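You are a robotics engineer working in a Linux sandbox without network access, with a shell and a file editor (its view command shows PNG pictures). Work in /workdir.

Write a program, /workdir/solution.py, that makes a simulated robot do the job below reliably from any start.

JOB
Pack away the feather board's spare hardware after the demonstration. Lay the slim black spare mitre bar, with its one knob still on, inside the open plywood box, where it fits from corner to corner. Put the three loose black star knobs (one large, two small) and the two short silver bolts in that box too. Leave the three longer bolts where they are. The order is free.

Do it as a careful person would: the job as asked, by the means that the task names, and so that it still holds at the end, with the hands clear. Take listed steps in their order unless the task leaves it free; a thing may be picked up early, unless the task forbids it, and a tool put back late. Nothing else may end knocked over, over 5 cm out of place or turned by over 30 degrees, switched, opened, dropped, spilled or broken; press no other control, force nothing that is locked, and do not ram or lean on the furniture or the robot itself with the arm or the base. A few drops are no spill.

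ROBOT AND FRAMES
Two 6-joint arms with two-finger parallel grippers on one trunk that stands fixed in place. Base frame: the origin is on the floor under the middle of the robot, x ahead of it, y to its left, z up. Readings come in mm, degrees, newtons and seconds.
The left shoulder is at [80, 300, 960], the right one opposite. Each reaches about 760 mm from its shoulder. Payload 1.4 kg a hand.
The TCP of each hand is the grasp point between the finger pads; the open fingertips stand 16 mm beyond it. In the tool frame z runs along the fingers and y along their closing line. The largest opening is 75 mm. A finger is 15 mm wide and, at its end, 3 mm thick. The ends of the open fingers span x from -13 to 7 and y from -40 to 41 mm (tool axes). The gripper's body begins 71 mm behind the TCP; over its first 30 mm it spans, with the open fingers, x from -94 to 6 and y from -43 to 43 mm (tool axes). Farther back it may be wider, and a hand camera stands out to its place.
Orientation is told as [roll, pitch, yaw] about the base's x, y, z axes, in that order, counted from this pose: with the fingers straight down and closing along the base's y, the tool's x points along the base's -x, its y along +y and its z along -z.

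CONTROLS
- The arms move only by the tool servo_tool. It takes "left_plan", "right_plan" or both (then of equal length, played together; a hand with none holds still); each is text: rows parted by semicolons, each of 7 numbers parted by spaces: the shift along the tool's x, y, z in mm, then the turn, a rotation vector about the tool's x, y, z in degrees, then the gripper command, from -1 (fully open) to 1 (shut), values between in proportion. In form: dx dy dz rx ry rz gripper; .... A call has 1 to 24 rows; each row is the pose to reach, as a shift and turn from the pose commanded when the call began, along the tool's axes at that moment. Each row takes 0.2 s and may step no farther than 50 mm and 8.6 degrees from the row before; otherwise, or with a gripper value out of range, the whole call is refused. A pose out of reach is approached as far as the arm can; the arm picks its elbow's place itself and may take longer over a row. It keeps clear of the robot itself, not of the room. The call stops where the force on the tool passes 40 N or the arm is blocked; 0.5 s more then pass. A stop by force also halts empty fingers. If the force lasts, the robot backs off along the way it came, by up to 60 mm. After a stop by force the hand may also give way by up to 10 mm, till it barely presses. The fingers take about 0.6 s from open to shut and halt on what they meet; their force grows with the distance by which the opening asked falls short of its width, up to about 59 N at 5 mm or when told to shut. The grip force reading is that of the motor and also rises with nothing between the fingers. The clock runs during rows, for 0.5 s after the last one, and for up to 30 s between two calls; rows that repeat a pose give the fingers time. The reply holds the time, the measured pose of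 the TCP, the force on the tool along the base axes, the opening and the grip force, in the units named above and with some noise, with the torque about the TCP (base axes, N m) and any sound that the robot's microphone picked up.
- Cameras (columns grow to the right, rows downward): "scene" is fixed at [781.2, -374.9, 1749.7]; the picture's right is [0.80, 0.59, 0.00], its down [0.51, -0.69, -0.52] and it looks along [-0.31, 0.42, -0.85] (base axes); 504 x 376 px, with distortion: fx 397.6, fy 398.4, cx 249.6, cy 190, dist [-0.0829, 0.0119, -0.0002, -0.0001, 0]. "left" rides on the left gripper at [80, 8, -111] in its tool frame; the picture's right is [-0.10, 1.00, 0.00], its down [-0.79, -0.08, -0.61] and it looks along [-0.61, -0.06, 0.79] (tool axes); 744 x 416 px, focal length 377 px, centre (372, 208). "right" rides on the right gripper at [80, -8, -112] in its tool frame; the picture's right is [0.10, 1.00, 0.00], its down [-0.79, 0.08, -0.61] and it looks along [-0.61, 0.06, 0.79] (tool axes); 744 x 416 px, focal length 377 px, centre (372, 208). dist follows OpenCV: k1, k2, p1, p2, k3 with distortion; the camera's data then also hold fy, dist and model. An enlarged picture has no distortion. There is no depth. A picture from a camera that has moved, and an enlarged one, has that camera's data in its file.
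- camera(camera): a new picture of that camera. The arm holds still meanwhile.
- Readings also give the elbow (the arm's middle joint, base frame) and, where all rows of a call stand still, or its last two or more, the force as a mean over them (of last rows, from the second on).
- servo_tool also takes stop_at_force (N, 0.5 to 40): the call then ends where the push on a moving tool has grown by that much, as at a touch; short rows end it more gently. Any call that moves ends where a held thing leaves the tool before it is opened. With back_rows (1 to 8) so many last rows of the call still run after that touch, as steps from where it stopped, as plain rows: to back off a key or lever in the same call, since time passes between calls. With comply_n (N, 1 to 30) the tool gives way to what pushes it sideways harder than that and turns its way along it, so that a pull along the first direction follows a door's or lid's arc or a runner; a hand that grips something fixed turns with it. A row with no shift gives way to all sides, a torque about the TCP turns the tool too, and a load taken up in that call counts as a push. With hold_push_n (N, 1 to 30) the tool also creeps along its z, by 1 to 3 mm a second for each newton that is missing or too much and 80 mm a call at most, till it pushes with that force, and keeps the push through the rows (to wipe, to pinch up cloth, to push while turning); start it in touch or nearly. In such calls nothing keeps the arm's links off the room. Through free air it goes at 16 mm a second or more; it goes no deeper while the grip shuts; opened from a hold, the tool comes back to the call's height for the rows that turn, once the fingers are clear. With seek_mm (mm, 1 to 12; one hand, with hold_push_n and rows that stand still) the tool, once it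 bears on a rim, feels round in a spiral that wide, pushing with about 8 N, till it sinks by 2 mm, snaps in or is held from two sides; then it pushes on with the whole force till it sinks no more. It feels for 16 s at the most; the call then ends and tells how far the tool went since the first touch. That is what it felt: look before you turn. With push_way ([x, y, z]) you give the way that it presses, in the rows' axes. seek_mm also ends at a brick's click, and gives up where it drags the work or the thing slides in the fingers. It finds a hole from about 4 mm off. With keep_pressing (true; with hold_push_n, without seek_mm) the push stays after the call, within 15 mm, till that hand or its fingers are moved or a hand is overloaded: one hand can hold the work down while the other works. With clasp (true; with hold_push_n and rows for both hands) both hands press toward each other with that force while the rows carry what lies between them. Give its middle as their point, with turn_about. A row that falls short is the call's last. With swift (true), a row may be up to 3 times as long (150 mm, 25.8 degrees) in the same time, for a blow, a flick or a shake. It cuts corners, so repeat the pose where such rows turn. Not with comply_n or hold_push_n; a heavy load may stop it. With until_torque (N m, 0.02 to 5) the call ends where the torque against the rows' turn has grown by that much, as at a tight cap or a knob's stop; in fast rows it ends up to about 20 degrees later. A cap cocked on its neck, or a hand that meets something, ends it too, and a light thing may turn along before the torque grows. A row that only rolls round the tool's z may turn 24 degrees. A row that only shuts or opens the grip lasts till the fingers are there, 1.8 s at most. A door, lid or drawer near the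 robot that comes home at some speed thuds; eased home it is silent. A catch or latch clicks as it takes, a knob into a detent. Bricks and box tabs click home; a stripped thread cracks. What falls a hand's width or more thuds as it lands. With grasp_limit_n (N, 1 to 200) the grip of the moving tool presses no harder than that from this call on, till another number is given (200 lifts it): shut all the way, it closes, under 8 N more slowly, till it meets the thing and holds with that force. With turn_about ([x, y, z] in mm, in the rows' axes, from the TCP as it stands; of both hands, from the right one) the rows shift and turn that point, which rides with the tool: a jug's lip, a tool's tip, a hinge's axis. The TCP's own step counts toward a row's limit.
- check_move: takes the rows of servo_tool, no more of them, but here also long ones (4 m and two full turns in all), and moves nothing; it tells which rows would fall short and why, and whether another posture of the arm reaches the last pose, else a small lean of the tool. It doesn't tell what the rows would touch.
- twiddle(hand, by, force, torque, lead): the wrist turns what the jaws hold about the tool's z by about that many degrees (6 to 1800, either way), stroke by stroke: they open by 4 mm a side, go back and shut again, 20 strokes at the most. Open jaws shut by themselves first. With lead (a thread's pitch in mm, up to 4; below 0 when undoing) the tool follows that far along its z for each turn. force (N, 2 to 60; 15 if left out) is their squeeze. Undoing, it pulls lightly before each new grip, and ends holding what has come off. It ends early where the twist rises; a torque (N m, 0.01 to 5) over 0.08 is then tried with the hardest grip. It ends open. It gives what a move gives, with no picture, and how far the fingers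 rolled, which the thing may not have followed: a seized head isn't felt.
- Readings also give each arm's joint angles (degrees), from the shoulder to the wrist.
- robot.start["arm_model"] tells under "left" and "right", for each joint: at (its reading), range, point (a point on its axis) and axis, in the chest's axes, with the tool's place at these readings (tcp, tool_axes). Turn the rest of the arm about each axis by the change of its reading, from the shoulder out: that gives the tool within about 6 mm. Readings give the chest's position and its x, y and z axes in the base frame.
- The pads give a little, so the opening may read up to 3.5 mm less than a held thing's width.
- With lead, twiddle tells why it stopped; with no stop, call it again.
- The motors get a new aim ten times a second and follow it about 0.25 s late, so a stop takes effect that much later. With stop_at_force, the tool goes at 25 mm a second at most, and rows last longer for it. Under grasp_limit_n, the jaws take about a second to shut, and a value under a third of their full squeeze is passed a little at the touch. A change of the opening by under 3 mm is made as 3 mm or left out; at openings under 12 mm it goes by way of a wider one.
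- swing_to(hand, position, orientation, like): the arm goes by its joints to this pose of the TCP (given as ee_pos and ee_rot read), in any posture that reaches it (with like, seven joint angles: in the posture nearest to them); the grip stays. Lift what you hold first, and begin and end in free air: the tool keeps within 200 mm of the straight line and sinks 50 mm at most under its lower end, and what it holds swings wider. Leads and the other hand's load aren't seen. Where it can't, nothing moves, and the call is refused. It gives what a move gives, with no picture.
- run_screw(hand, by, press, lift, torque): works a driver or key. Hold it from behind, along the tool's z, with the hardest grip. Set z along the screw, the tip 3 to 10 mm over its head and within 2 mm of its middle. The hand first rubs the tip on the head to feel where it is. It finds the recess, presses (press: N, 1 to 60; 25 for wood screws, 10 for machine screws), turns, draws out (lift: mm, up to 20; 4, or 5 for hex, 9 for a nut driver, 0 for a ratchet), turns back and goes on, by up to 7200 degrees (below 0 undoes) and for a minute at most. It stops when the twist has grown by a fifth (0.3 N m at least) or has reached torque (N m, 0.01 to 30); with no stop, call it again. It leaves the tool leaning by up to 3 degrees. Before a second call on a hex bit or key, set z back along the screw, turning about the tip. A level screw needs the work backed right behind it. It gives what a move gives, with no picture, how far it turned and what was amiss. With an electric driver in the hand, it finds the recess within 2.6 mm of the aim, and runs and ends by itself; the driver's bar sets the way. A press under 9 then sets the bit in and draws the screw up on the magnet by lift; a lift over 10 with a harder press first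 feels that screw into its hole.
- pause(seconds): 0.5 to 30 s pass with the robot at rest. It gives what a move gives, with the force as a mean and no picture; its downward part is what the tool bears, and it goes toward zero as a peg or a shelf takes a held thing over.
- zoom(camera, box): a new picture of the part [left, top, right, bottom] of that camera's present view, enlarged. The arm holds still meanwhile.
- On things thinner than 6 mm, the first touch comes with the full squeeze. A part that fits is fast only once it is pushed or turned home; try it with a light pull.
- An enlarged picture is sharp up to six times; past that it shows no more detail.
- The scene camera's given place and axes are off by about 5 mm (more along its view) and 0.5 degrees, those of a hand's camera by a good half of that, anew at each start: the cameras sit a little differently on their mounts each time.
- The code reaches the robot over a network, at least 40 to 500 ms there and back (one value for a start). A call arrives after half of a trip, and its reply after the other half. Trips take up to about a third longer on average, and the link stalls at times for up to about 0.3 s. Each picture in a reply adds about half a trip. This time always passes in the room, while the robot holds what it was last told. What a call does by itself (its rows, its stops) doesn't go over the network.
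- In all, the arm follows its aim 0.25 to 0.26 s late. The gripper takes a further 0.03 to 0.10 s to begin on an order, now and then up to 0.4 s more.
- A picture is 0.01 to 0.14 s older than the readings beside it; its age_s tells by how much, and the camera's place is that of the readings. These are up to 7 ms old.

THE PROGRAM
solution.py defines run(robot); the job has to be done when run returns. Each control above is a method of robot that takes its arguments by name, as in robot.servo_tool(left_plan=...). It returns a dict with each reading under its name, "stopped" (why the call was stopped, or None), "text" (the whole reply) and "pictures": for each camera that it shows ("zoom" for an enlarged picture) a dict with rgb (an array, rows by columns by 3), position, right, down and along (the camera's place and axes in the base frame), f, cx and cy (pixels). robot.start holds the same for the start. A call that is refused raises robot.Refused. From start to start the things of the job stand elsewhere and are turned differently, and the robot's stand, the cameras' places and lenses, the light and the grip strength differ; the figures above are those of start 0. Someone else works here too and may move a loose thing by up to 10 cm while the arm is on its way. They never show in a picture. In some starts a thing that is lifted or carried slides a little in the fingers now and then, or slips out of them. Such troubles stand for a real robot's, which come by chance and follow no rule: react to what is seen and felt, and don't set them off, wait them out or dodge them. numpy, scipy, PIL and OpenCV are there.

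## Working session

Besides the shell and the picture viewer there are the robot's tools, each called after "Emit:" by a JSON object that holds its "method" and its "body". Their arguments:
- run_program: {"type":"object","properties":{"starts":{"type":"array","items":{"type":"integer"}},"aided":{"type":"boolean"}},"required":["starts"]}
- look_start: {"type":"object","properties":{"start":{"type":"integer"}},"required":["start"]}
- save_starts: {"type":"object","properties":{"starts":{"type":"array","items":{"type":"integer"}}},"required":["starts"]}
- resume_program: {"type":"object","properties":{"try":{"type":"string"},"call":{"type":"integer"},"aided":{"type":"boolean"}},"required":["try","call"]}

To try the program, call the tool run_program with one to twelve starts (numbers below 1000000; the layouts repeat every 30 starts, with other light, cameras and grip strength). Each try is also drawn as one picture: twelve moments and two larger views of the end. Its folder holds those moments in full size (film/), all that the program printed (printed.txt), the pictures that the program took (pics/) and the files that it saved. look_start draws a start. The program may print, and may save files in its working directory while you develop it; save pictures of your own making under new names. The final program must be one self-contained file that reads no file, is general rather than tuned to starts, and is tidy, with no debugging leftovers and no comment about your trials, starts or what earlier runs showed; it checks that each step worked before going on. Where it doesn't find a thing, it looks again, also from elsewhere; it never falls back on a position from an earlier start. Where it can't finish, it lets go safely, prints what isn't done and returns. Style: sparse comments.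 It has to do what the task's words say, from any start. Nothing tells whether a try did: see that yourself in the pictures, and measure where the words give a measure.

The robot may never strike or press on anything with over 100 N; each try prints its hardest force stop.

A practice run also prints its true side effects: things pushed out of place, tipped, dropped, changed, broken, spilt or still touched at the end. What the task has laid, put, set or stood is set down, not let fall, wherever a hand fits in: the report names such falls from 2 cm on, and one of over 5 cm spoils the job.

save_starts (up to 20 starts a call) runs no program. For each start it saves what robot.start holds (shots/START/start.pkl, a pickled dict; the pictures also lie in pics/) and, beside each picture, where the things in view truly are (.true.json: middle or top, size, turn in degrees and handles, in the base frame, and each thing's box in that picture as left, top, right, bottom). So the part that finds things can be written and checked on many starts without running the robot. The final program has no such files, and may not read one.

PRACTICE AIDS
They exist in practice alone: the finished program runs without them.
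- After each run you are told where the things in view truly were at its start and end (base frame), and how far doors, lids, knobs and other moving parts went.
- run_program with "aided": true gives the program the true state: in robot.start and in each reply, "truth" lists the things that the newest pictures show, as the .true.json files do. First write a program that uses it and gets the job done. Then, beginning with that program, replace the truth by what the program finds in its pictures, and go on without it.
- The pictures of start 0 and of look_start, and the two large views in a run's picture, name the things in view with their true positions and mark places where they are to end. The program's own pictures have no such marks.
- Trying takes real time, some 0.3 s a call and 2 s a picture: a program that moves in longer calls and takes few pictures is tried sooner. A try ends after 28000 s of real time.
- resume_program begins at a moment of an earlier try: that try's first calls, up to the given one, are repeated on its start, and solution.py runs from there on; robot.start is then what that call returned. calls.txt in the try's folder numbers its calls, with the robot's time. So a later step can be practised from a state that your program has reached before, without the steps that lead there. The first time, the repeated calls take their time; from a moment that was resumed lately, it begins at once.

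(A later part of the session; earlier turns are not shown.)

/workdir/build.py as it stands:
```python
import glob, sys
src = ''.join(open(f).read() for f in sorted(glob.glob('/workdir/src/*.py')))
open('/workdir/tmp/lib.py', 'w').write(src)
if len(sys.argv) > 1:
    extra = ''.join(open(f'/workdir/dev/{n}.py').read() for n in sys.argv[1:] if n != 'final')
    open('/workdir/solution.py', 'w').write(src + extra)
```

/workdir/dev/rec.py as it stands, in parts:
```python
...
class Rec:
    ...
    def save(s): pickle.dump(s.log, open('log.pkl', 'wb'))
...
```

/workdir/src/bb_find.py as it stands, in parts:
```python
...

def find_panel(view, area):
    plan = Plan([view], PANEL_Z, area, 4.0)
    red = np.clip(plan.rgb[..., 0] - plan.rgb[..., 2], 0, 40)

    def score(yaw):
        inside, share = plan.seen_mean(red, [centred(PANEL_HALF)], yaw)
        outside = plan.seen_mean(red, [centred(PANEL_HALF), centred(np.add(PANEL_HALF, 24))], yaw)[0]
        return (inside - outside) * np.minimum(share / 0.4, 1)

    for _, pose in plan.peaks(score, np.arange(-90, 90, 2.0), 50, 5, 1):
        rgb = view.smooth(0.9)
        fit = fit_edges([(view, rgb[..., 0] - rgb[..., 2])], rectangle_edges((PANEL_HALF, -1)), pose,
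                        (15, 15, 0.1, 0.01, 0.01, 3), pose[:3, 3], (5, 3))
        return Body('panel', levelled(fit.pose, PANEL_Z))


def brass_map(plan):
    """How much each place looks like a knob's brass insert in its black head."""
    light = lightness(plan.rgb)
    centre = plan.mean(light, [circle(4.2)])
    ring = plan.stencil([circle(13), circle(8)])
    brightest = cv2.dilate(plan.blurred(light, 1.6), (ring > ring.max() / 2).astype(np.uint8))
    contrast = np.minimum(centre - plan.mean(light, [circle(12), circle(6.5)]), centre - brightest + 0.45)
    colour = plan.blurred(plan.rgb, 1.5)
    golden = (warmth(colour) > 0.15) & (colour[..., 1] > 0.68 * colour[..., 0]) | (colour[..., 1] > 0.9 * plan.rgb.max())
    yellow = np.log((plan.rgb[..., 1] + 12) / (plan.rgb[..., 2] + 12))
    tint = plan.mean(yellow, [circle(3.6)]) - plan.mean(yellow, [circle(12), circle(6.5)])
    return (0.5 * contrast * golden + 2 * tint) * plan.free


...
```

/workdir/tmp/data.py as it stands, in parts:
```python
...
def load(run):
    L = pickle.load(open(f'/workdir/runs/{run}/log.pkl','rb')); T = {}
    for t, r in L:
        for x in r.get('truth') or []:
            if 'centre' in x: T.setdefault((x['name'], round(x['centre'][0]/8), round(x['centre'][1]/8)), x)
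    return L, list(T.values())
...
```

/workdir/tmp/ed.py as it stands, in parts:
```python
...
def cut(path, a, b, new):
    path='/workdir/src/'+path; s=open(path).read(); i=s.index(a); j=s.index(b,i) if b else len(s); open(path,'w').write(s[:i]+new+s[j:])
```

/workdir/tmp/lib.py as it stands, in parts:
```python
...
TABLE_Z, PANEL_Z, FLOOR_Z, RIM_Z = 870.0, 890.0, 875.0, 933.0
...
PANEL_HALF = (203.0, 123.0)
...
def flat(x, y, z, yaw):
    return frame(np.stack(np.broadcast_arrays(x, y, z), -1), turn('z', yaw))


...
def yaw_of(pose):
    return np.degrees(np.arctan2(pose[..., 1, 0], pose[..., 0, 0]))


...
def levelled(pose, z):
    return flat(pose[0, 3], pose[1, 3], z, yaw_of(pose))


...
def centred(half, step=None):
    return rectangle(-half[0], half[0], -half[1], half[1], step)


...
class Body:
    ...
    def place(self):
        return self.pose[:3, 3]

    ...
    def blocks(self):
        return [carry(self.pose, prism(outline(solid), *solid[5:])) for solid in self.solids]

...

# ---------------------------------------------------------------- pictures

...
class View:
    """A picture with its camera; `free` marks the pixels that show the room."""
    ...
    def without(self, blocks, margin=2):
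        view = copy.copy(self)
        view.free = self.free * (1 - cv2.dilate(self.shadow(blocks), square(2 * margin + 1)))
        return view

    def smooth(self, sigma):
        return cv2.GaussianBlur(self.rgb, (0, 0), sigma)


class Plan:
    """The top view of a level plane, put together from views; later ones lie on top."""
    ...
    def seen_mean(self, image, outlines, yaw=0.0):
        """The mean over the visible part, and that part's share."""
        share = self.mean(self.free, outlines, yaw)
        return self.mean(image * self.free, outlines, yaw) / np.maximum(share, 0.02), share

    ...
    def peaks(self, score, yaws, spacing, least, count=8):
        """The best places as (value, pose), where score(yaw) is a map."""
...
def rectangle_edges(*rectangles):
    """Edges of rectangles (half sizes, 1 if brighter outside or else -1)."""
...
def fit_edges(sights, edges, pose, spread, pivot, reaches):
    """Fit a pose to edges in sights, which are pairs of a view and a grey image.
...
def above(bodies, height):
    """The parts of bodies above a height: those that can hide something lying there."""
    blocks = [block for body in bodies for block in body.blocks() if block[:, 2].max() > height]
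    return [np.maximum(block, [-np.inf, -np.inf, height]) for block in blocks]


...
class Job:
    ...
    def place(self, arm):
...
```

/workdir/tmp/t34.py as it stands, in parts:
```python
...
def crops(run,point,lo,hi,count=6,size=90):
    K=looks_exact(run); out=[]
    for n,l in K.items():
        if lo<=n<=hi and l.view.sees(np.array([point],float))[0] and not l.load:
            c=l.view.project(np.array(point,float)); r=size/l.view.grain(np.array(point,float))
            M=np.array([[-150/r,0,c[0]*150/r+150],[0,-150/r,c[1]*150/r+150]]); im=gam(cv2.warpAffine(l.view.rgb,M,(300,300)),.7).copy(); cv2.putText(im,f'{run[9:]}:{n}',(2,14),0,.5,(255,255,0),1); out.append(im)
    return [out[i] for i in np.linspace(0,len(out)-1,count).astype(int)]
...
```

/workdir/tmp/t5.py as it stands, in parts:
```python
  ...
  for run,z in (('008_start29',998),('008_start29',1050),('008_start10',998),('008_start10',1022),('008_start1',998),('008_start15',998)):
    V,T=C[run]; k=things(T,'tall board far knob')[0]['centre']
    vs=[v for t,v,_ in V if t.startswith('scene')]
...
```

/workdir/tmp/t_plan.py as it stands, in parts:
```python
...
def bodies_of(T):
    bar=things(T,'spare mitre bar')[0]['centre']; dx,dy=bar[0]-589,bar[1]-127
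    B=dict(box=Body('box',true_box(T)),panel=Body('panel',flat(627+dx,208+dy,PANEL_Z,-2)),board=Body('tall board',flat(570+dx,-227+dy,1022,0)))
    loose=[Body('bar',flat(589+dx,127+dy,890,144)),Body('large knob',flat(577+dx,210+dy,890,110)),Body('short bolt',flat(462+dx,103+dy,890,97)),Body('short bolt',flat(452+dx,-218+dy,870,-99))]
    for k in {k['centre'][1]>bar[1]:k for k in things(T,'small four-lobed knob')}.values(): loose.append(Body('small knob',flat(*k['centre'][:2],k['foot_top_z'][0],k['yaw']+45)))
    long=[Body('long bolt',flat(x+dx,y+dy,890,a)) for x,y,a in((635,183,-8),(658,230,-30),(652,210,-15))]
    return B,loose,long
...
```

```bash
cd /workdir && cat dev/main.py dev/rec.py dev/drop.py dev/dropcfg.py; cat tmp/ed.py tmp/s.sh tmp/n.sh; cat tmp/t30.py tmp/t34.py; ls runs | tail -50; tail -15 runs/020_start77/notes.txt
```

```text
NAMES = {'bar': 'spare mitre bar', 'large knob': 'large star knob', 'small knob': 'small four-lobed knob', 'short bolt': 'short hex bolt', 'long bolt': 'hex bolt', 'box': 'plywood box'}
def angles_of(p):
    x, y, z = p[:3, :3].T
    return np.degrees([np.arctan2(-y[0], y[1]), np.arctan2(-x[2], -z[2]), np.arcsin(y[2])]).round()
def check(job, body):
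    T = [t for e in job.robot.log[::-1] for t in (e[2].get('truth') or []) if t['name'] == NAMES[body.kind] and 'centre' in t and np.hypot(*(body.place[:2] - t['centre'][:2])) < 40]
    if not T: return f'{body.place.round()} yaw {yaw_of(body.pose):.0f}'
    t = T[0]
    return f"{body.place.round()} yaw {yaw_of(body.pose):.0f} err {(body.place[:2] - t['centre'][:2]).round(1)} true yaw {t['yaw']:.0f} tilt {t.get('tilt')} z {t.get('foot_top_z')}"
def run(robot):
    global note
    robot = Rec(robot); plain = note
    note = lambda *a: plain(f'[{len(robot.log) - 1}]', *[round(float(x), 2) if isinstance(x, (float, np.floating)) else x for x in a])
    job = Job(robot); looks = []; plain_look = Arm.look
    def look(arm):
        v = plain_look(arm); r = job.room; pack = lambda b: b and (b.kind, b.pose.copy())
        looks.append(dict(n=len(robot.log) - 1, side=arm.side, view={**v.__dict__, 'rgb': v.rgb.astype(np.uint8)}, pose=arm.pose, opening=arm.opening, load=pack(arm.load), box=pack(r.box), board=pack(r.board), panel=pack(r.panel),
                          loose=[pack(b) for b in r.loose], packed=[pack(b) for b in r.packed], other_bolts=[pack(b) for b in r.other_bolts], truth=robot.log[-1][2].get('truth')))
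        return v
    Arm.look = look
    try: job.work()
    except Exception: note(traceback.format_exc())
    robot.save(); pickle.dump(looks, open('looks.pkl', 'wb'))


import pickle, time, traceback
class Rec:
    def __init__(s, robot):
        s._r = robot; s.start = robot.start; s.Refused = robot.Refused; s.log = [('start', {}, robot.start)]; s.truth = robot.start.get('truth')
    def __getattr__(s, name):
        def call(**kw):
            r = getattr(s._r, name)(**kw); s.log.append((name, kw, r))
            if r.get('truth'): s.truth = r['truth']
            return r
        return call
    def save(s): pickle.dump(s.log, open('log.pkl', 'wb'))
def note(*a):
    with open('notes.txt', 'a') as f, np.printoptions(precision=1, suppress=True, linewidth=200): print(*a, file=f)


# emulated slips for trying the recovery: each thing is dropped once, on the way to the box
_place, _dropped = Job.place, Counter()
def place(job, arm):
    kind = arm.load.kind; key = (kind, job.room.missing().count(kind))
    rng = np.random.default_rng(int(abs(job.robot.start['left_ee_pos'][0]) * 1000) + 7 * WANTED.index(kind) + key[1])
    if not _dropped[key] and family(kind) in DROP and rng.random() < CHANCE:
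        _dropped[key] = 1
        share = rng.uniform(*SHARE)
        pose, way, opening, cost = plan_placing(arm, job.room.box, job.room.bodies() + [job.room.panel], True)
        if share > 0.1:
            q = arm.postures(shifted(pose, way * (HOVER_Z - pose[2, 3]))[None])[0][0]
            arm.hover = job.travel(arm, arm.pose_at(arm.q + share * (q - arm.q)))
        note('DROP', kind, share, (arm.pose @ arm.load.pose)[:3, 3])
        arm.set_fingers(min(arm.opening + 14, 75)); arm.set_fingers(0)
        truth = job.robot.camera(camera='scene').get('truth') or []
        note('FELL', [(t['centre'], t.get('tilt'), t.get('foot_top_z')) for t in truth if t['name'] == NAMES[kind] and 'centre' in t])
        raise Trouble('emulated slip')
    _place(job, arm)
Job.place = place
DROP, CHANCE, SHARE = ('bar', 'knob', 'bolt'), 1.0, (-0.2, 0.45)
def sub(path, old, new):
    path='/workdir/src/'+path; s=open(path).read(); assert s.count(old)==1, (path, s.count(old), old[:70]); open(path,'w').write(s.replace(old,new))
def cut(path, a, b, new):
    path='/workdir/src/'+path; s=open(path).read(); i=s.index(a); j=s.index(b,i) if b else len(s); open(path,'w').write(s[:i]+new+s[j:])
#!/bin/bash
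# s.sh RUN : troubles only
for f in /workdir/runs/$1*/notes.txt; do echo -n "$(basename $(dirname $f)): "; grep -E 'TROUBLE|FELL|BOX|END|Error|^   short' $f | sed -E 's/TROUBLE/!!/; s/the //g; s/\.//g' | tr -s ' ' | cut -c1-110 | awk '{k=$0; sub(/^\[[0-9]+\]/,"",k); if(k!=p) printf "%s; ", $0; else printf "+ "; p=k}'; echo; done
#!/bin/bash
# n.sh RUN [all]
for f in /workdir/runs/$1*/notes.txt; do echo "== $f"; if [ -n "$2" ]; then cat $f; else grep -v -E '\]    (lower|touch|bar|small|large|short|long) |\] (cal|rim|found|bar fit) ' $f; fi | tr -s ' ' | cut -c1-150; done
from looks import *
import os
NAMES = {'large knob': 'large star knob', 'small knob': 'small four-lobed knob'}
def near_looks(pats=('015','016','017')):
    out=[]
    for p in pats:
        for f in sorted(glob.glob(f'/workdir/runs/{p}*/looks.pkl')):
            run=f.split('/')[-2]
            for n,l in looks(run+'/../'+run).items() if False else looks_exact(run).items():
                if l.load or not l.room.loose: continue
                th=min(l.room.loose,key=lambda b:apart(b.pose,l.pose))
                if 'knob' in th.kind and apart(th.pose,l.pose)<70 and l.pose[2,3]-th.place[2]<85: out.append((run,n,l,th))
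    return out
def looks_exact(run):
    import looks as M
    g=glob.glob; glob.glob=lambda p:[f'/workdir/runs/{run}/looks.pkl']
    try: return M.looks(run)
    finally: glob.glob=g
if __name__=='__main__':
    D=near_looks(); print(len(D)); ims=[]
    for run,n,l,th in D:
        p=Plan([l.view],th.place[2]+th.height,around(th.place,40),0.5); im=gam(p.rgb,.7).copy(); cv2.putText(im,f'{run[9:]}:{n}',(2,12),0,.4,(255,255,0),1); ims.append(im)
    save(ims,12)
from t30 import *
def crops(run,point,lo,hi,count=6,size=90):
    K=looks_exact(run); out=[]
    for n,l in K.items():
        if lo<=n<=hi and l.view.sees(np.array([point],float))[0] and not l.load:
            c=l.view.project(np.array(point,float)); r=size/l.view.grain(np.array(point,float))
            M=np.array([[-150/r,0,c[0]*150/r+150],[0,-150/r,c[1]*150/r+150]]); im=gam(cv2.warpAffine(l.view.rgb,M,(300,300)),.7).copy(); cv2.putText(im,f'{run[9:]}:{n}',(2,14),0,.5,(255,255,0),1); out.append(im)
    return [out[i] for i in np.linspace(0,len(out)-1,count).astype(int)]
if __name__=='__main__':
    save(crops('019_start33',(529,152,905),110,330,size=55)+crops('019_start34',(532,235,905),110,330,size=55)+crops('019_start37',(596,181,905),45,200,size=130)+crops('019_start46',(533,66,885),45,200,size=130),6)
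010_start6
010_start7
010_start8
010_start9
011_start0
012_start0
013_start0
014_start0
015_start0
015_start6
016_start10
016_start12
016_start13
016_start15
016_start22
016_start29
016_start8
016_start9
017_start10
017_start12
017_start22
017_start29
017_start8
017_start9
018_start1
018_start11
018_start12
018_start14
018_start18
018_start22
018_start29
018_start3
018_start5
018_start9
019_start33
019_start34
019_start37
019_start46
020_start62
020_start63
020_start64
020_start67
020_start76
020_start77
020_start79
020_start80
020_start81
020_start83
020_start84
020_start85
    arm.rise()
    ~~~~~~~~^^
  File "solution.py", line 861, in rise
    self.glide(self.pose_at(self.hover))
    ~~~~~~~~~~^^^^^^^^^^^^^^^^^^^^^^^^^^
  File "solution.py", line 822, in glide
    self.follow(path, width, steady)
    ~~~~~~~~~~~^^^^^^^^^^^^^^^^^^^^^
  File "solution.py", line 773, in follow
    self.send(aims)
    ~~~~~~~~~^^^^^^
  File "solution.py", line 790, in send
    raise Trouble(f'a move of the {self.side} arm was refused: {refusal}') from None
<run_path>.Trouble: a move of the left arm was refused: row 1 steps farther than a row can; nothing moved
```

```bash
cd /workdir && grep -n -E 'TROUBLE|short|Traceback' runs/020_start77/notes.txt | tail -20 | cut -c1-260; tail -45 runs/020_start77/notes.txt | head -20 | cut -c1-200; cat tmp/looks.py; cat tmp/t32.py; cat runs/020_start77/*.txt | grep -i -A12 'side eff' | head -30; ls runs/020_start77
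```

```text
139:[278] found [(0.49, 'short bolt', array([589., 224., 890.]))]
140:[279] grasp short bolt [589. 224. 890.] yaw 57 cost 17 [42. 32. -3.] 23.05 [15.2]
141:[282] found [(0.5, 'short bolt', array([599., 240., 890.]))]
143:[282] TROUBLE the short bolt has moved
144:[286] found [(0.71, 'short bolt', array([596., 207., 890.])), (0.45, 'short bolt', array([585., 233., 890.]))]
145:[287] grasp short bolt [596. 207. 890.] yaw 15 cost 26 [  2.  41. -10.] 36.23 [47.5]
150:[294] TROUBLE the fingers do not get down beside the short bolt
153:[302] found [(0.6, 'short bolt', array([554., 224., 870.])), (0.57, 'short bolt', array([592., 230., 890.])), (0.5, 'short bolt', array([547., 200., 870.]))]
154:[303] grasp short bolt [592. 230. 890.] yaw 72 cost 21 [ 57.  27. -10.] 28.19 [12.7]
159:[310] TROUBLE the fingers do not get down beside the short bolt
162:[318] found [(0.59, 'short bolt', array([601., 233., 890.])), (0.53, 'short bolt', array([555., 235., 870.])), (0.43, 'short bolt', array([548., 212., 870.]))]
163:[319] grasp short bolt [592. 230. 890.] yaw 78 cost 24 [ 63.  28. -13.] 27.76 [14.2]
168:[326] TROUBLE the fingers do not get down beside the short bolt
171:[334] found [(0.57, 'short bolt', array([558., 227., 870.])), (0.43, 'short bolt', array([552., 204., 870.]))]
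172:[335] grasp short bolt [558. 227. 870.] yaw -144 cost 13 [21. 26.  3.] 30.23 [24.6]
178:[343] TROUBLE the fingers do not get down beside the short bolt
179:[347] found [(0.51, 'short bolt', array([550., 211., 870.]))]
180:[348] grasp short bolt [550. 211. 870.] yaw 27 cost 6 [18. 18. -3.] 27.52 [19.8]
186:[360] TROUBLE the fingers do not get down beside the short bolt
187:[360] Traceback (most recent call last):
[324]    step [-2.7  2.7  7.7] 6.63
[325]    step [-2.8  4.2 11.3] 3.56
[326]    step [-1.1  5.5 15.2] 3.93
[326] TROUBLE the fingers do not get down beside the short bolt
[330] found []
[332] found []
[334] found [(0.57, 'short bolt', array([558., 227., 870.])), (0.43, 'short bolt', array([552., 204., 870.]))]
[335] grasp short bolt [558. 227. 870.] yaw -144 cost 13 [21. 26.  3.] 30.23 [24.6]
[338] found []
[340]    step [ 0.7 -1.   1.6] 3.62
[341]    step [-1.4 -2.2  9.9] 8.28
[342]    step [-1.  -2.3 13.5] 3.65
[343]    step [-0.9 -2.2 17.4] 3.92
[343] TROUBLE the fingers do not get down beside the short bolt
[347] found [(0.51, 'short bolt', array([550., 211., 870.]))]
[348] grasp short bolt [550. 211. 870.] yaw 27 cost 6 [18. 18. -3.] 27.52 [19.8]
[353] found []
[357]    step [ 3.8 -0.5  5. ] 2.42
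[358]    step [-0.9 -0.3 19.5] 14.55
[359]    step [-0.7 -0.3 23.5] 3.92
from data import *
from views import wire, gam
class L: pass
def looks(run):
    out={}
    for d in pickle.load(open(glob.glob(f'/workdir/runs/{run}*/looks.pkl')[0],'rb')):
        l=L(); l.__dict__.update(d); v=View.__new__(View); v.__dict__.update(d['view']); v.rgb=v.rgb.astype(np.float32); l.view=v
        un=lambda b: b and Body(*b); r=l.room=Room(*[un(d[k]) for k in('box','board','panel')]); l.load=un(d['load'])
        for k in('loose','packed','other_bolts'): setattr(r,k,[un(b) for b in d.get(k,d.get('long_bolts'))])
        out[l.n]=l
    return out
def draw(l,extra=(),model=True):
    im=gam(l.view.rgb,.7).copy(); r=l.room
    if model:
        for b in [r.box]+r.loose+r.contents(): wire(im,l.view,b.blocks())
        if l.load: wire(im,l.view,Body(l.load.kind,l.pose@l.load.pose).blocks(),col=(255,0,255))
    for b in extra: wire(im,l.view,b.blocks(),col=(255,0,0))
    im=im[::-1,::-1].copy(); cv2.putText(im,f'{l.n} z{l.pose[2,3]:.0f}',(5,20),0,.7,(255,255,0),2); return im
if __name__=='__main__':
    K=looks(sys.argv[1]); ns=[int(a) for a in sys.argv[2:] if a!='raw'] or list(K); print(list(K))
    ims=[draw(K[n],model='raw' not in sys.argv) for n in ns]; c=1 if len(ims)==1 else 2 if len(ims)<=4 else 3 if len(ims)<=15 else 4
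    save(ims,c,width=min(1900,744*c))
from t30 import *
from t_plan import bodies_of
import lib
def parts(plan):
    light = lightness(plan.rgb); centre = plan.mean(light, [circle(4.2)]); ring = plan.stencil([circle(13), circle(8)])
    brightest = cv2.dilate(plan.blurred(light, 1.6), (ring > ring.max() / 2).astype(np.uint8))
    contrast = np.minimum(centre - plan.mean(light, [circle(12), circle(6.5)]), centre - brightest + 0.45)
    colour = plan.blurred(plan.rgb, 1.5)
    golden = (warmth(colour) > 0.15) & (colour[..., 1] > 0.68 * colour[..., 0]) | (colour[..., 1] > 0.9 * plan.rgb.max())
    yellow = np.log((plan.rgb[..., 1] + 12) / (plan.rgb[..., 2] + 12))
    return contrast*golden, plan.mean(yellow, [circle(3.6)]) - plan.mean(yellow, [circle(12), circle(6.5)])
for n,wide,tiles,T in pickle.load(open('scenes.pkl','rb')):
    B,loose,long=bodies_of(T); box=B['box']; k=B['board'].place; hide=[np.vstack(box.blocks())]+B['board'].blocks()+loose[0].blocks()
    area=(k[0]-160,k[0]+160,k[1]-190,k[1]+570); s=f'{n}:'
    on=lambda p:(B['panel'].gap(p[None,None]*[1,1,0]+[0,0,880.])[0]<5)
    for name,V in (('T',[wide]+tiles),('W',[wide])):
        V=[v.without(hide) for v in V]; s+=' '+name
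        for z in (TABLE_Z,PANEL_Z):
            p=Plan(V,z+28.5,area,.8); m=brass_map(p); a,b=parts(p)
            for v,q in p.peaks(lambda _:m,[0],30,.36):
                if on(q[:3,3])!=(z>880): continue
                ok=min(apart(q,t.pose) for t in loose if 'knob' in t.kind)<14
                s+=f" {'' if ok else 'F'}{v:.2f}({p.sample(a,q[None,:3,3])[0]:.1f},{p.sample(b,q[None,:3,3])[0]:.2f})".replace('0.','.')
    print(s)
calls.txt
film
film.png
log.pkl
looks.pkl
notes.txt
pics
printed.txt
solution.py
```

View /workdir/start0/pics/000_scene.png

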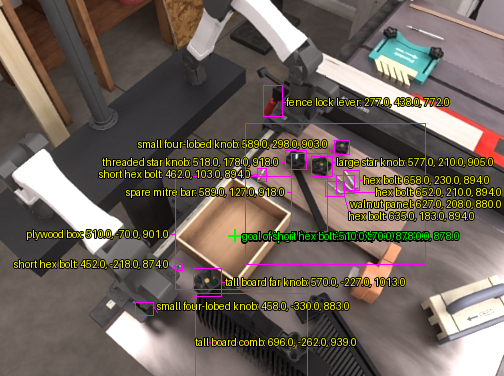

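```bash
cd /workdir/tmp && cat data.py | head -30; cat > t40.py <<'EOF'
from data import *
import lib, os
S=[]
for f in sorted(glob.glob('/workdir/runs/0[12]*/log.pkl')):
    run=f.split('/')[-2]
    if run[:3] in('011','012','013'): continue
    log=pickle.load(open(f,'rb'))
    T={}
    for e in log[:30]:
        for t in e[-1].get('truth') or []:
            if 'centre' in t: T.setdefault(t['name']+str(np.round(np.array(t['centre'][:2])/30)) if 'knob' in t['name'] or 'bolt' in t['name'] else t['name'],t)
    i=[i for i,e in enumerate(log) if e[0]=='camera' and e[1].get('camera')=='scene'][0]
    pics=[log[i][2]['pictures']['scene']]
    for e in log[i+1:]:
        if e[0]!='zoom': break
        pics.append(e[2]['pictures']['zoom'])
    S.append((run,pics,list(T.values())))
    P=T.get('walnut panel'); B=T.get('tall board far knob'); X=T['plywood box']
    print(run,len(pics),P and (np.subtract(P['centre'][:2],B['centre'][:2]),P['yaw']),B['centre'],B['yaw'],np.subtract(X['centre'][:2],B['centre'][:2]),X['yaw'])
pickle.dump(S,open('surveys.pkl','wb'))
EOF
python3 t40.py 2>&1 | tr -s ' ' | sed 's/array//g' | cut -c1-130
```

```text
import sys, pickle, json, glob; sys.path.insert(0,'/workdir/tmp')
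from lib import *
from PIL import Image
np.set_printoptions(suppress=True, linewidth=200, precision=1)
def things(T, name): return [t for t in T if t['name'] == name and 'centre' in t]
def load(run):
    L = pickle.load(open(f'/workdir/runs/{run}/log.pkl','rb')); T = {}
    for t, r in L:
        for x in r.get('truth') or []:
            if 'centre' in x: T.setdefault((x['name'], round(x['centre'][0]/8), round(x['centre'][1]/8)), x)
    return L, list(T.values())
def read_pose(r, h): return frame(r[h+'_ee_pos'], turn('xyz', *r[h+'_ee_rot']) @ FINGERS_DOWN)
def true_box(T):
    b = things(T,'plywood box')[0]; return flat(b['centre'][0], b['centre'][1], RIM_Z, b['yaw'])
def save(ims, cols, name='a', width=None):
    h = max(i.shape[0] for i in ims); w = max(i.shape[1] for i in ims)
    ims = [np.pad(np.clip(i,0,255).astype(np.uint8), ((0,h-i.shape[0]),(0,w-i.shape[1]),(0,0))) for i in ims]
    while len(ims) % cols: ims.append(ims[0]*0)
    im = np.vstack([np.hstack(ims[k:k+cols]) for k in range(0,len(ims),cols)])
    if width: im = cv2.resize(im, (width, im.shape[0]*width//im.shape[1]), interpolation=cv2.INTER_AREA)
    Image.fromarray(im).save(f'/workdir/tmp/{name}.png')
Traceback (most recent call last):
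 File "/workdir/tmp/t40.py", line 19, in <module>
 print(run,len(pics),P and (np.subtract(P['centre'][:2],B['centre'][:2]),P['yaw']),B['centre'],B['yaw'],np.subtract(X['centre'][:2
 ~^^^^^^^^^^
TypeError: 'NoneType' object is not subscriptable
```

```bash
cd /workdir/tmp && sed -n 1,30p t_plan.py | cut -c1-220; python3 - <<'EOF'
import pickle
log=pickle.load(open('/workdir/runs/020_start77/log.pkl','rb'))
for t in log[0][2]['truth']: print(str(t)[:200])
EOF
```

```text
from data import *
import time, os, lib
lib.SPARE=float(os.environ.get('SP',0.1))
class Fake:
    def __init__(s,start): s.start=start
def truth_of(i):
    T={}
    for f in glob.glob(f'/workdir/shots/{i}/pics/000_*.true.json')+glob.glob(f'/workdir/shots/{(i+30)%60}/pics/000_*.true.json'):
        for x in json.load(open(f))['things']:
            if 'centre' in x: T.setdefault((x['name'], round(x['centre'][0]/8), round(x['centre'][1]/8)), x)
    return list(T.values())
def bodies_of(T):
    bar=things(T,'spare mitre bar')[0]['centre']; dx,dy=bar[0]-589,bar[1]-127
    B=dict(box=Body('box',true_box(T)),panel=Body('panel',flat(627+dx,208+dy,PANEL_Z,-2)),board=Body('tall board',flat(570+dx,-227+dy,1022,0)))
    loose=[Body('bar',flat(589+dx,127+dy,890,144)),Body('large knob',flat(577+dx,210+dy,890,110)),Body('short bolt',flat(462+dx,103+dy,890,97)),Body('short bolt',flat(452+dx,-218+dy,870,-99))]
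    for k in {k['centre'][1]>bar[1]:k for k in things(T,'small four-lobed knob')}.values(): loose.append(Body('small knob',flat(*k['centre'][:2],k['foot_top_z'][0],k['yaw']+45)))
    long=[Body('long bolt',flat(x+dx,y+dy,890,a)) for x,y,a in((635,183,-8),(658,230,-30),(652,210,-15))]
    return B,loose,long
def angles(p):
    x,y,z=p[:3,:3].T
    return np.degrees([np.arctan2(-y[0],y[1]),np.arctan2(-x[2],-z[2]),np.arcsin(y[2])])
if __name__=='__main__':
  for i in map(int,sys.argv[1:]):
    s=pickle.load(open(f'/workdir/shots/{i}/start.pkl','rb')); B,loose,long=bodies_of(truth_of(i))
    arms={h:Arm(Fake(s),h) for h in('left','right')}; box=B['box']; packed=[]
    loose.sort(key=lambda t:(['bar','large knob','small knob','short bolt'].index(t.kind),t.place[1]))
    while loose:
        t=loose.pop(0); arm=arms['left' if t.place[1]>box.place[1] else 'right']; t0=time.time()
        others=[box,B['board']]+loose+long+packed+([B['panel']] if t.place[2]<880 else [])
        lean=natural_lean(arm,box.place)
{'name': 'spare mitre bar', 'centre': [589.0, 127.0, 918.0], 'size': [215.0, 19.0, 56.0], 'yaw': 144.0, 'tilt': 0, 'foot_top_z': [890.0, 946.0]}
{'name': 'plywood box', 'top': [510.0, -70.0, 875.0], 'size': [194.0, 160.0], 'yaw': 90.0}
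{'name': 'large star knob', 'centre': [577.0, 210.0, 905.0], 'size': [52.0, 53.0, 30.0], 'yaw': 110.0, 'tilt': 0, 'foot_top_z': [890.0, 920.0], 'handles': [[578.0, 208.0, 911.0]]}
{'name': 'plywood box', 'centre': [510.0, -70.0, 901.0], 'size': [210.0, 175.0, 63.0], 'yaw': 90.0, 'tilt': 0, 'foot_top_z': [870.0, 933.0]}
{'name': 'small four-lobed knob', 'centre': [593.0, -373.0, 883.0], 'size': [44.0, 44.0, 27.0], 'yaw': -50.0, 'tilt': 0, 'foot_top_z': [870.0, 897.0], 'handles': [[593.0, -373.0, 889.0]]}
{'name': 'small four-lobed knob', 'centre': [500.0, 268.0, 903.0], 'size': [44.0, 44.0, 27.0], 'yaw': -111.0, 'tilt': 0, 'foot_top_z': [890.0, 917.0], 'handles': [[500.0, 268.0, 909.0]]}
{'name': 'short hex bolt', 'centre': [462.0, 103.0, 894.0], 'size': [13.0, 11.0, 34.0], 'yaw': 179.0, 'tilt': 95, 'foot_top_z': [884.0, 904.0]}
{'name': 'short hex bolt', 'centre': [452.0, -218.0, 874.0], 'size': [13.0, 11.0, 34.0], 'yaw': -180.0, 'tilt': 95, 'foot_top_z': [865.0, 884.0]}
{'name': 'fence lock lever', 'centre': [277.0, 438.0, 772.0], 'handles': [[266.0, 438.0, 739.0]], 'moves': 'turns', 'axis': [0.0, 1.0, 0.0], 'pivot': [298.0, 438.0, 835.0], 'now': -0.0, 'shut_open': [
{'name': 'tall board far knob', 'centre': [570.0, -227.0, 1013.0], 'handles': [[570.0, -227.0, 1014.0]], 'moves': 'turns', 'axis': [0.0, 0.0, -1.0], 'pivot': [570.0, -227.0, 998.0], 'now': 0.0, 'shut_
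{'name': 'threaded star knob', 'centre': [518.0, 178.0, 918.0], 'size': [53.0, 50.0, 26.0], 'yaw': 144.0, 'tilt': 0, 'foot_top_z': [905.0, 931.0], 'handles': [[518.0, 178.0, 923.0]]}
{'name': 'tall board comb', 'centre': [696.0, -262.0, 939.0], 'moves': 'slides', 'axis': [0.83, 0.56, 0.0], 'now': 0.0, 'shut_open': [0.0, 9.0]}
{'name': 'tall black feather board', 'centre': [697.0, -227.0, 944.0], 'size': [295.0, 52.0, 148.0], 'yaw': -180.0, 'tilt': 0, 'foot_top_z': [870.0, 1018.0]}
{'name': 'hold-down arm', 'centre': [672.0, -229.0, 1041.0], 'handles': [[655.0, -231.0, 1054.0]], 'moves': 'turns', 'axis': [0.0, 1.0, 0.0], 'pivot': [719.0, -231.0, 1010.0], 'now': -0.0, 'shut_open'
{'name': 'walnut panel', 'centre': [627.0, 208.0, 880.0], 'size': [246.0, 406.0, 20.0], 'yaw': 88.0, 'tilt': 0, 'foot_top_z': [870.0, 890.0]}
{'name': 'hex bolt', 'centre': [635.0, 183.0, 894.0], 'size': [13.0, 11.0, 55.0], 'yaw': -94.0, 'tilt': 93, 'foot_top_z': [885.0, 904.0]}
```

```bash
cd /workdir/tmp && cat > t40.py <<'EOF'
from data import *
import lib, os
S=[]
for f in sorted(glob.glob('/workdir/runs/0[12]*/log.pkl')):
    run=f.split('/')[-2]
    if run[:3] in('011','012','013'): continue
    log=pickle.load(open(f,'rb'))
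    T={}
    for e in log[:30]:
        for t in e[-1].get('truth') or []:
            if 'centre' in t: T.setdefault((t['name'], round(t['centre'][0]/8), round(t['centre'][1]/8)),t)
    i=[i for i,e in enumerate(log) if e[0]=='camera' and e[1].get('camera')=='scene'][0]
    pics=[log[i][2]['pictures']['scene']]
    for e in log[i+1:]:
        if e[0]!='zoom': break
        pics.append(e[2]['pictures']['zoom'])
    S.append((run,pics,list(T.values())))
pickle.dump(S,open('surveys.pkl','wb'))
print(len(S))
EOF
python3 t40.py; cat > t41.py <<'EOF'
from data import *
from t_plan import bodies_of
ims=[]
for run,pics,T in pickle.load(open('surveys.pkl','rb')):
    B,loose,long=bodies_of(T); wide=View(pics[0]); box=B['box']; board=B['board']
    view=wide.without([np.vstack(above([box], PANEL_Z))] + board.blocks())
    plan = Plan([view], PANEL_Z, (300, 1000, -100, 600), 4.0)
    red = np.clip(plan.rgb[..., 0] - plan.rgb[..., 2], 0, 40)
    def score(yaw):
        inside, share = plan.seen_mean(red, [centred(PANEL_HALF)], yaw)
        outside = plan.seen_mean(red, [centred(PANEL_HALF), centred(np.add(PANEL_HALF, 24))], yaw)[0]
        return (inside - outside) * np.minimum(share / 0.4, 1)
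    s=run[2:].replace('start','')
    for v, pose in plan.peaks(score, np.arange(-20, 21, 2.0), 40, 1, 3):
        rgb = view.smooth(0.9)
        fit = fit_edges([(view, rgb[..., 0] - rgb[..., 2])], rectangle_edges((PANEL_HALF, -1)), pose, (15, 15, 0.1, 0.01, 0.01, 3), pose[:3, 3], (5, 3))
        s+=f' | {v:.0f} {fit.share:.2f} {(fit.pose[:2,3]-B["panel"].place[:2]).round()} {yaw_of(fit.pose):.0f}'
    print(s.replace('. ',' ').replace('.]',']'))
EOF
python3 t41.py | tr -s ' '
```

```text
Traceback (most recent call last):
  File "/workdir/tmp/t40.py", line 12, in <module>
    i=[i for i,e in enumerate(log) if e[0]=='camera' and e[1].get('camera')=='scene'][0]
      ~~~~~~~~~~~~~~~~~~~~~~~~~~~~~~~~~~~~~~~~~~~~~~~~~~~~~~~~~~~~~~~~~~~~~~~~~~~~~~~^^^
IndexError: list index out of range
Traceback (most recent call last):
  File "/workdir/tmp/t41.py", line 4, in <module>
    for run,pics,T in pickle.load(open('surveys.pkl','rb')):
                                  ~~~~^^^^^^^^^^^^^^^^^^^^
FileNotFoundError: [Errno 2] No such file or directory: 'surveys.pkl'
```

```bash
cd /workdir/tmp && sed -i "s/    i=\[i for i,e in enumerate(log) if e\[0\]=='camera' and e\[1\].get('camera')=='scene'\]\[0\]/    i=([i for i,e in enumerate(log) if e[0]=='camera' and e[1].get('camera')=='scene']+[0])[0]\n    if not i: continue/" t40.py && python3 t40.py && python3 t41.py | tr -s ' '
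```

```text
54
0_0 | 21 0.86 [ 2 -4] -2 | 17 0.43 [-32 -2] -2 | 16 0.42 [47 -5] -2
0_11 | 18 0.92 [-2 1] -2 | 12 0.41 [-43 3] -2 | 12 0.18 [ 1 31] -14
0_12 | 22 0.83 [ 4 -2] -2 | 17 0.47 [44 -3] -2 | 17 0.39 [-27 -1] -2
0_14 | 18 0.93 [ 1 -5] -2 | 15 0.46 [-47 -3] -2 | 13 0.39 [-87 -1] -2
0_2 | 18 0.74 [7 8] -1 | 14 0.29 [-31 8] -1 | 14 0.31 [48 7] -1
0_22 | 16 0.85 [ 1 10] -2 | 12 0.40 [43 8] -2 | 12 0.40 [ 2 50] -2
0_3 | 16 0.94 [ 5 -2] -1 | 16 0.55 [144 -6] -2 | 15 0.53 [101 -5] -1
0_4 | 19 0.54 [-15 -1] -1 | 16 0.46 [142 -5] -1 | 15 0.44 [-55 0] -1
0_6 | 20 0.87 [-3 7] -2 | 17 0.47 [-51 9] -2 | 15 0.43 [-91 11] -2
0_7 | 18 0.94 [-4 12] -2 | 13 0.49 [-56 14] -2 | 11 0.45 [45 11] -2
0_8 | 17 0.85 [13 2] -2 | 13 0.35 [107 -1] -2 | 13 0.34 [51 1] -2
0_9 | 16 0.87 [-5 -1] -2 | 15 0.12 [158 -15] -19 | 15 0.57 [74 -3] -1
5_0 | 21 0.86 [ 2 -4] -2 | 17 0.44 [-31 -2] -2 | 16 0.44 [26 -5] -2
5_6 | 20 0.88 [-3 7] -2 | 17 0.47 [-51 9] -2 | 15 0.43 [-91 11] -2
6_10 | 15 0.91 [-1 -1] -2 | 11 0.58 [-43 0] -2 | 11 0.13 [-15 39] -21
6_12 | 22 0.83 [ 4 -2] -2 | 17 0.47 [44 -3] -1 | 17 0.41 [-26 -1] -2
6_13 | 20 0.92 [ 3 -3] -1 | 15 0.17 [ 2 35] -17 | 14 0.41 [-39 -2] -1
6_15 | 18 0.80 [ 1 17] -2 | 14 0.28 [114 13] -2 | 13 0.24 [ 3 42] -13
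6_22 | 16 0.85 [1 9] -2 | 12 0.40 [43 8] -2 | 12 0.40 [ 2 50] -2
6_29 | 19 0.93 [-1 5] -2 | 17 0.52 [168 -1] -2 | 17 0.54 [126 0] -2
6_8 | 17 0.85 [13 2] -2 | 13 0.36 [108 -1] -2 | 13 0.32 [51 1] -2
6_9 | 16 0.87 [-5 -1] -2 | 15 0.15 [158 -15] -19 | 15 0.55 [65 -3] -1
7_10 | 15 0.91 [-1 -1] -2 | 11 0.58 [-43 0] -2 | 11 0.13 [-15 39] -21
7_12 | 22 0.82 [ 4 -2] -2 | 17 0.47 [44 -3] -1 | 17 0.39 [-26 -1] -2
7_22 | 16 0.84 [1 9] -2 | 12 0.40 [43 8] -2 | 12 0.41 [ 2 50] -2
7_29 | 19 0.93 [-1 5] -2 | 17 0.52 [168 -1] -2 | 17 0.54 [126 0] -2
7_8 | 17 0.85 [13 2] -2 | 13 0.36 [108 -1] -2 | 13 0.33 [52 1] -2
7_9 | 16 0.87 [-5 -1] -2 | 15 0.15 [158 -15] -19 | 15 0.56 [65 -3] -1
8_1 | 20 0.65 [17 -7] -2 | 17 0.41 [59 -8] -2 | 15 0.42 [-25 -6] -2
8_11 | 18 0.92 [-2 1] -2 | 12 0.41 [-43 3] -2 | 12 0.16 [-1 31] -13
8_12 | 22 0.82 [ 4 -2] -2 | 17 0.47 [44 -3] -1 | 17 0.39 [-26 -1] -2
8_14 | 18 0.93 [ 1 -5] -2 | 15 0.47 [-47 -3] -2 | 13 0.38 [-87 -1] -2
8_18 | 22 0.63 [ 6 -0] -2 | 19 0.49 [-35 1] -2 | 18 0.43 [183 -6] -2
8_22 | 16 0.85 [1 9] -2 | 12 0.40 [42 8] -2 | 12 0.41 [ 2 49] -2
8_29 | 19 0.93 [-0 5] -2 | 17 0.52 [168 -1] -2 | 17 0.54 [126 0] -2
8_3 | 16 0.94 [ 5 -2] -1 | 16 0.53 [143 -6] -2 | 15 0.53 [100 -5] -1
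8_5 | 16 0.72 [2 1] -2 | 12 0.11 [ 6 36] -17 | 12 0.35 [-39 2] -2
8_9 | 16 0.86 [-5 -1] -2 | 15 0.13 [158 -15] -19 | 15 0.55 [65 -3] -1
9_33 | 19 0.76 [-0 -2] -2 | 16 0.42 [152 -7] -2 | 14 0.38 [-39 -0] -2
9_34 | 17 0.67 [-20 -7] -2 | 17 0.30 [107 -11] -2 | 14 0.42 [24 -8] -2
9_37 | 21 0.44 [-37 6] -2 | 19 0.92 [-2 6] -1 | 16 0.38 [-77 7] -2
9_46 | 17 0.83 [-7 -4] -2 | 15 0.41 [35 -6] -2 | 14 0.35 [82 -7] -2
0_62 | 19 0.85 [-4 3] -2 | 14 0.16 [-0 40] -14 | 13 0.38 [-47 4] -2
0_63 | 20 0.76 [-2 -3] -2 | 17 0.45 [-51 -1] -2 | 17 0.39 [130 -6] -2
0_64 | 21 0.90 [ 3 -5] -1 | 15 0.40 [45 -6] -1 | 15 0.31 [151 -9] -1
0_67 | 15 0.96 [-3 -8] -3 | 12 0.20 [-33 49] 20 | 12 0.42 [-47 -6] -3
0_76 | 18 0.86 [ 7 15] -2 | 15 0.51 [42 13] -2 | 14 0.50 [-30 16] -2
0_77 | 13 0.74 [-3 3] -2 | 11 0.24 [72 -0] -3 | 9 0.22 [123 -3] -3
0_79 | 15 0.91 [3 4] -1 | 13 0.13 [170 -18] -21 | 13 0.32 [ 4 48] -0
0_80 | 15 0.93 [-11 -8] -2 | 14 0.11 [159 -24] -19 | 14 0.52 [104 -12] -2
0_81 | 20 0.87 [ 7 -8] -1 | 14 0.33 [-35 -7] -1 | 13 0.41 [91 -9] -1
0_83 | 18 0.85 [-0 7] -1 | 15 0.42 [68 5] -1 | 14 0.50 [-24 7] -1
0_84 | 13 0.71 [ 7 -5] -2 | 11 0.36 [45 -7] -2 | 10 0.29 [90 -8] -2
0_85 | 22 0.64 [-28 5] -2 | 20 0.49 [145 0] -1 | 18 0.50 [-67 6] -2
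```

```bash
cd /workdir/tmp && cat > e1.py <<'EOF'
from ed import *
cut('bb_find.py','def find_panel','def brass_map','''def find_panel(view, area, square):
    """The walnut panel, which lies about square to the table."""
    plan = Plan([view], PANEL_Z, area, 4.0)
    red = np.clip(plan.rgb[..., 0] - plan.rgb[..., 2], 0, 40)

    def score(yaw):
        inside, share = plan.seen_mean(red, [centred(PANEL_HALF)], yaw)
        outside = plan.seen_mean(red, [centred(PANEL_HALF), centred(np.add(PANEL_HALF, 24))], yaw)[0]
        return (inside - outside) * np.minimum(share / 0.4, 1)

    rgb, edges = view.smooth(0.9), rectangle_edges((PANEL_HALF, -1))
    fits = [fit_edges([(view, rgb[..., 0] - rgb[..., 2])], edges, pose, (15, 15, 0.1, 0.01, 0.01, 3), pose[:3, 3], (5, 3))
            for _, peak in plan.peaks(score, square + np.arange(-16, 17, 2.0), 50, 4, 3)
            for pose in peak @ flat(np.arange(-30, 31, 15), 0, 0, 0)]
    fit = max(fits, key=lambda fit: fit.share, default=None)
    if fit and fit.share > 0.4:
        return Body('panel', levelled(fit.pose, PANEL_Z))


''')
EOF
python3 e1.py; cd .. && python3 build.py && cd tmp && cat > t41.py <<'EOF'
from data import *
from t_plan import bodies_of
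import time
s=''
for run,pics,T in pickle.load(open('surveys.pkl','rb')):
    B,loose,long=bodies_of(T); wide=View(pics[0]); box=B['box']; board=B['board']
    view=wide.without([np.vstack(above([box], PANEL_Z))] + board.blocks())
    t=time.time();p=find_panel(view,(300, 1000, -100, 600),0)
    s+=f' {run[9:]}:{(p.place-B["panel"].place)[:2].round().astype(int)}{yaw_of(p.pose):.0f}'
print(s, time.time()-t)
EOF
python3 t41.py | tr -s ' '
```

```text
 0:[ 1 -4]-2 11:[-2 1]-2 12:[ 4 -2]-2 14:[ 1 -5]-2 2:[7 8]-1 22:[ 1 10]-2 3:[ 5 -2]-2 4:[ 7 -1]-1 6:[-3 7]-2 7:[-6 12]-2 8:[13 2]-2 9:[-5 -1]-2 0:[ 1 -4]-2 6:[-3 7]-2 10:[-2 -1]-2 12:[ 4 -2]-2 13:[ 5 -3]-2 15:[ 1 17]-2 22:[1 9]-2 29:[-1 5]-2 8:[13 2]-2 9:[-5 -1]-2 10:[-2 -1]-2 12:[ 4 -2]-2 22:[0 9]-2 29:[-1 5]-2 8:[13 2]-2 9:[-5 -1]-2 1:[16 -7]-2 11:[-2 1]-2 12:[ 4 -2]-2 14:[ 1 -5]-2 18:[18 -1]-2 22:[1 9]-2 29:[0 5]-2 3:[ 5 -2]-1 5:[4 1]-2 9:[-5 -1]-2 33:[ 0 -2]-2 34:[-19 -7]-2 37:[-2 6]-1 46:[-8 -4]-2 62:[-5 3]-2 63:[-2 -3]-2 64:[ 3 -5]-1 67:[-3 -8]-3 76:[ 7 15]-2 77:[-3 3]-2 79:[3 4]-1 80:[-11 -8]-2 81:[ 7 -8]-1 83:[0 7]-1 84:[ 7 -5]-2 85:[-8 5]-2 0.41568684577941895
```

```bash
cd /workdir/tmp && python3 - <<'EOF'
from t34 import *
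a=crops('019_start33',(529,152,905),110,330,4,size=55)+crops('019_start34',(532,235,905),110,330,4,size=55)+crops('019_start37',(596,181,905),45,200,4,size=130)+crops('019_start46',(533,66,885),45,200,4,size=130)+crops('020_start63',(574,67,915),45,300,4,size=130)
save(a,4,width=1000)
EOF
```

```text
(no output)
```

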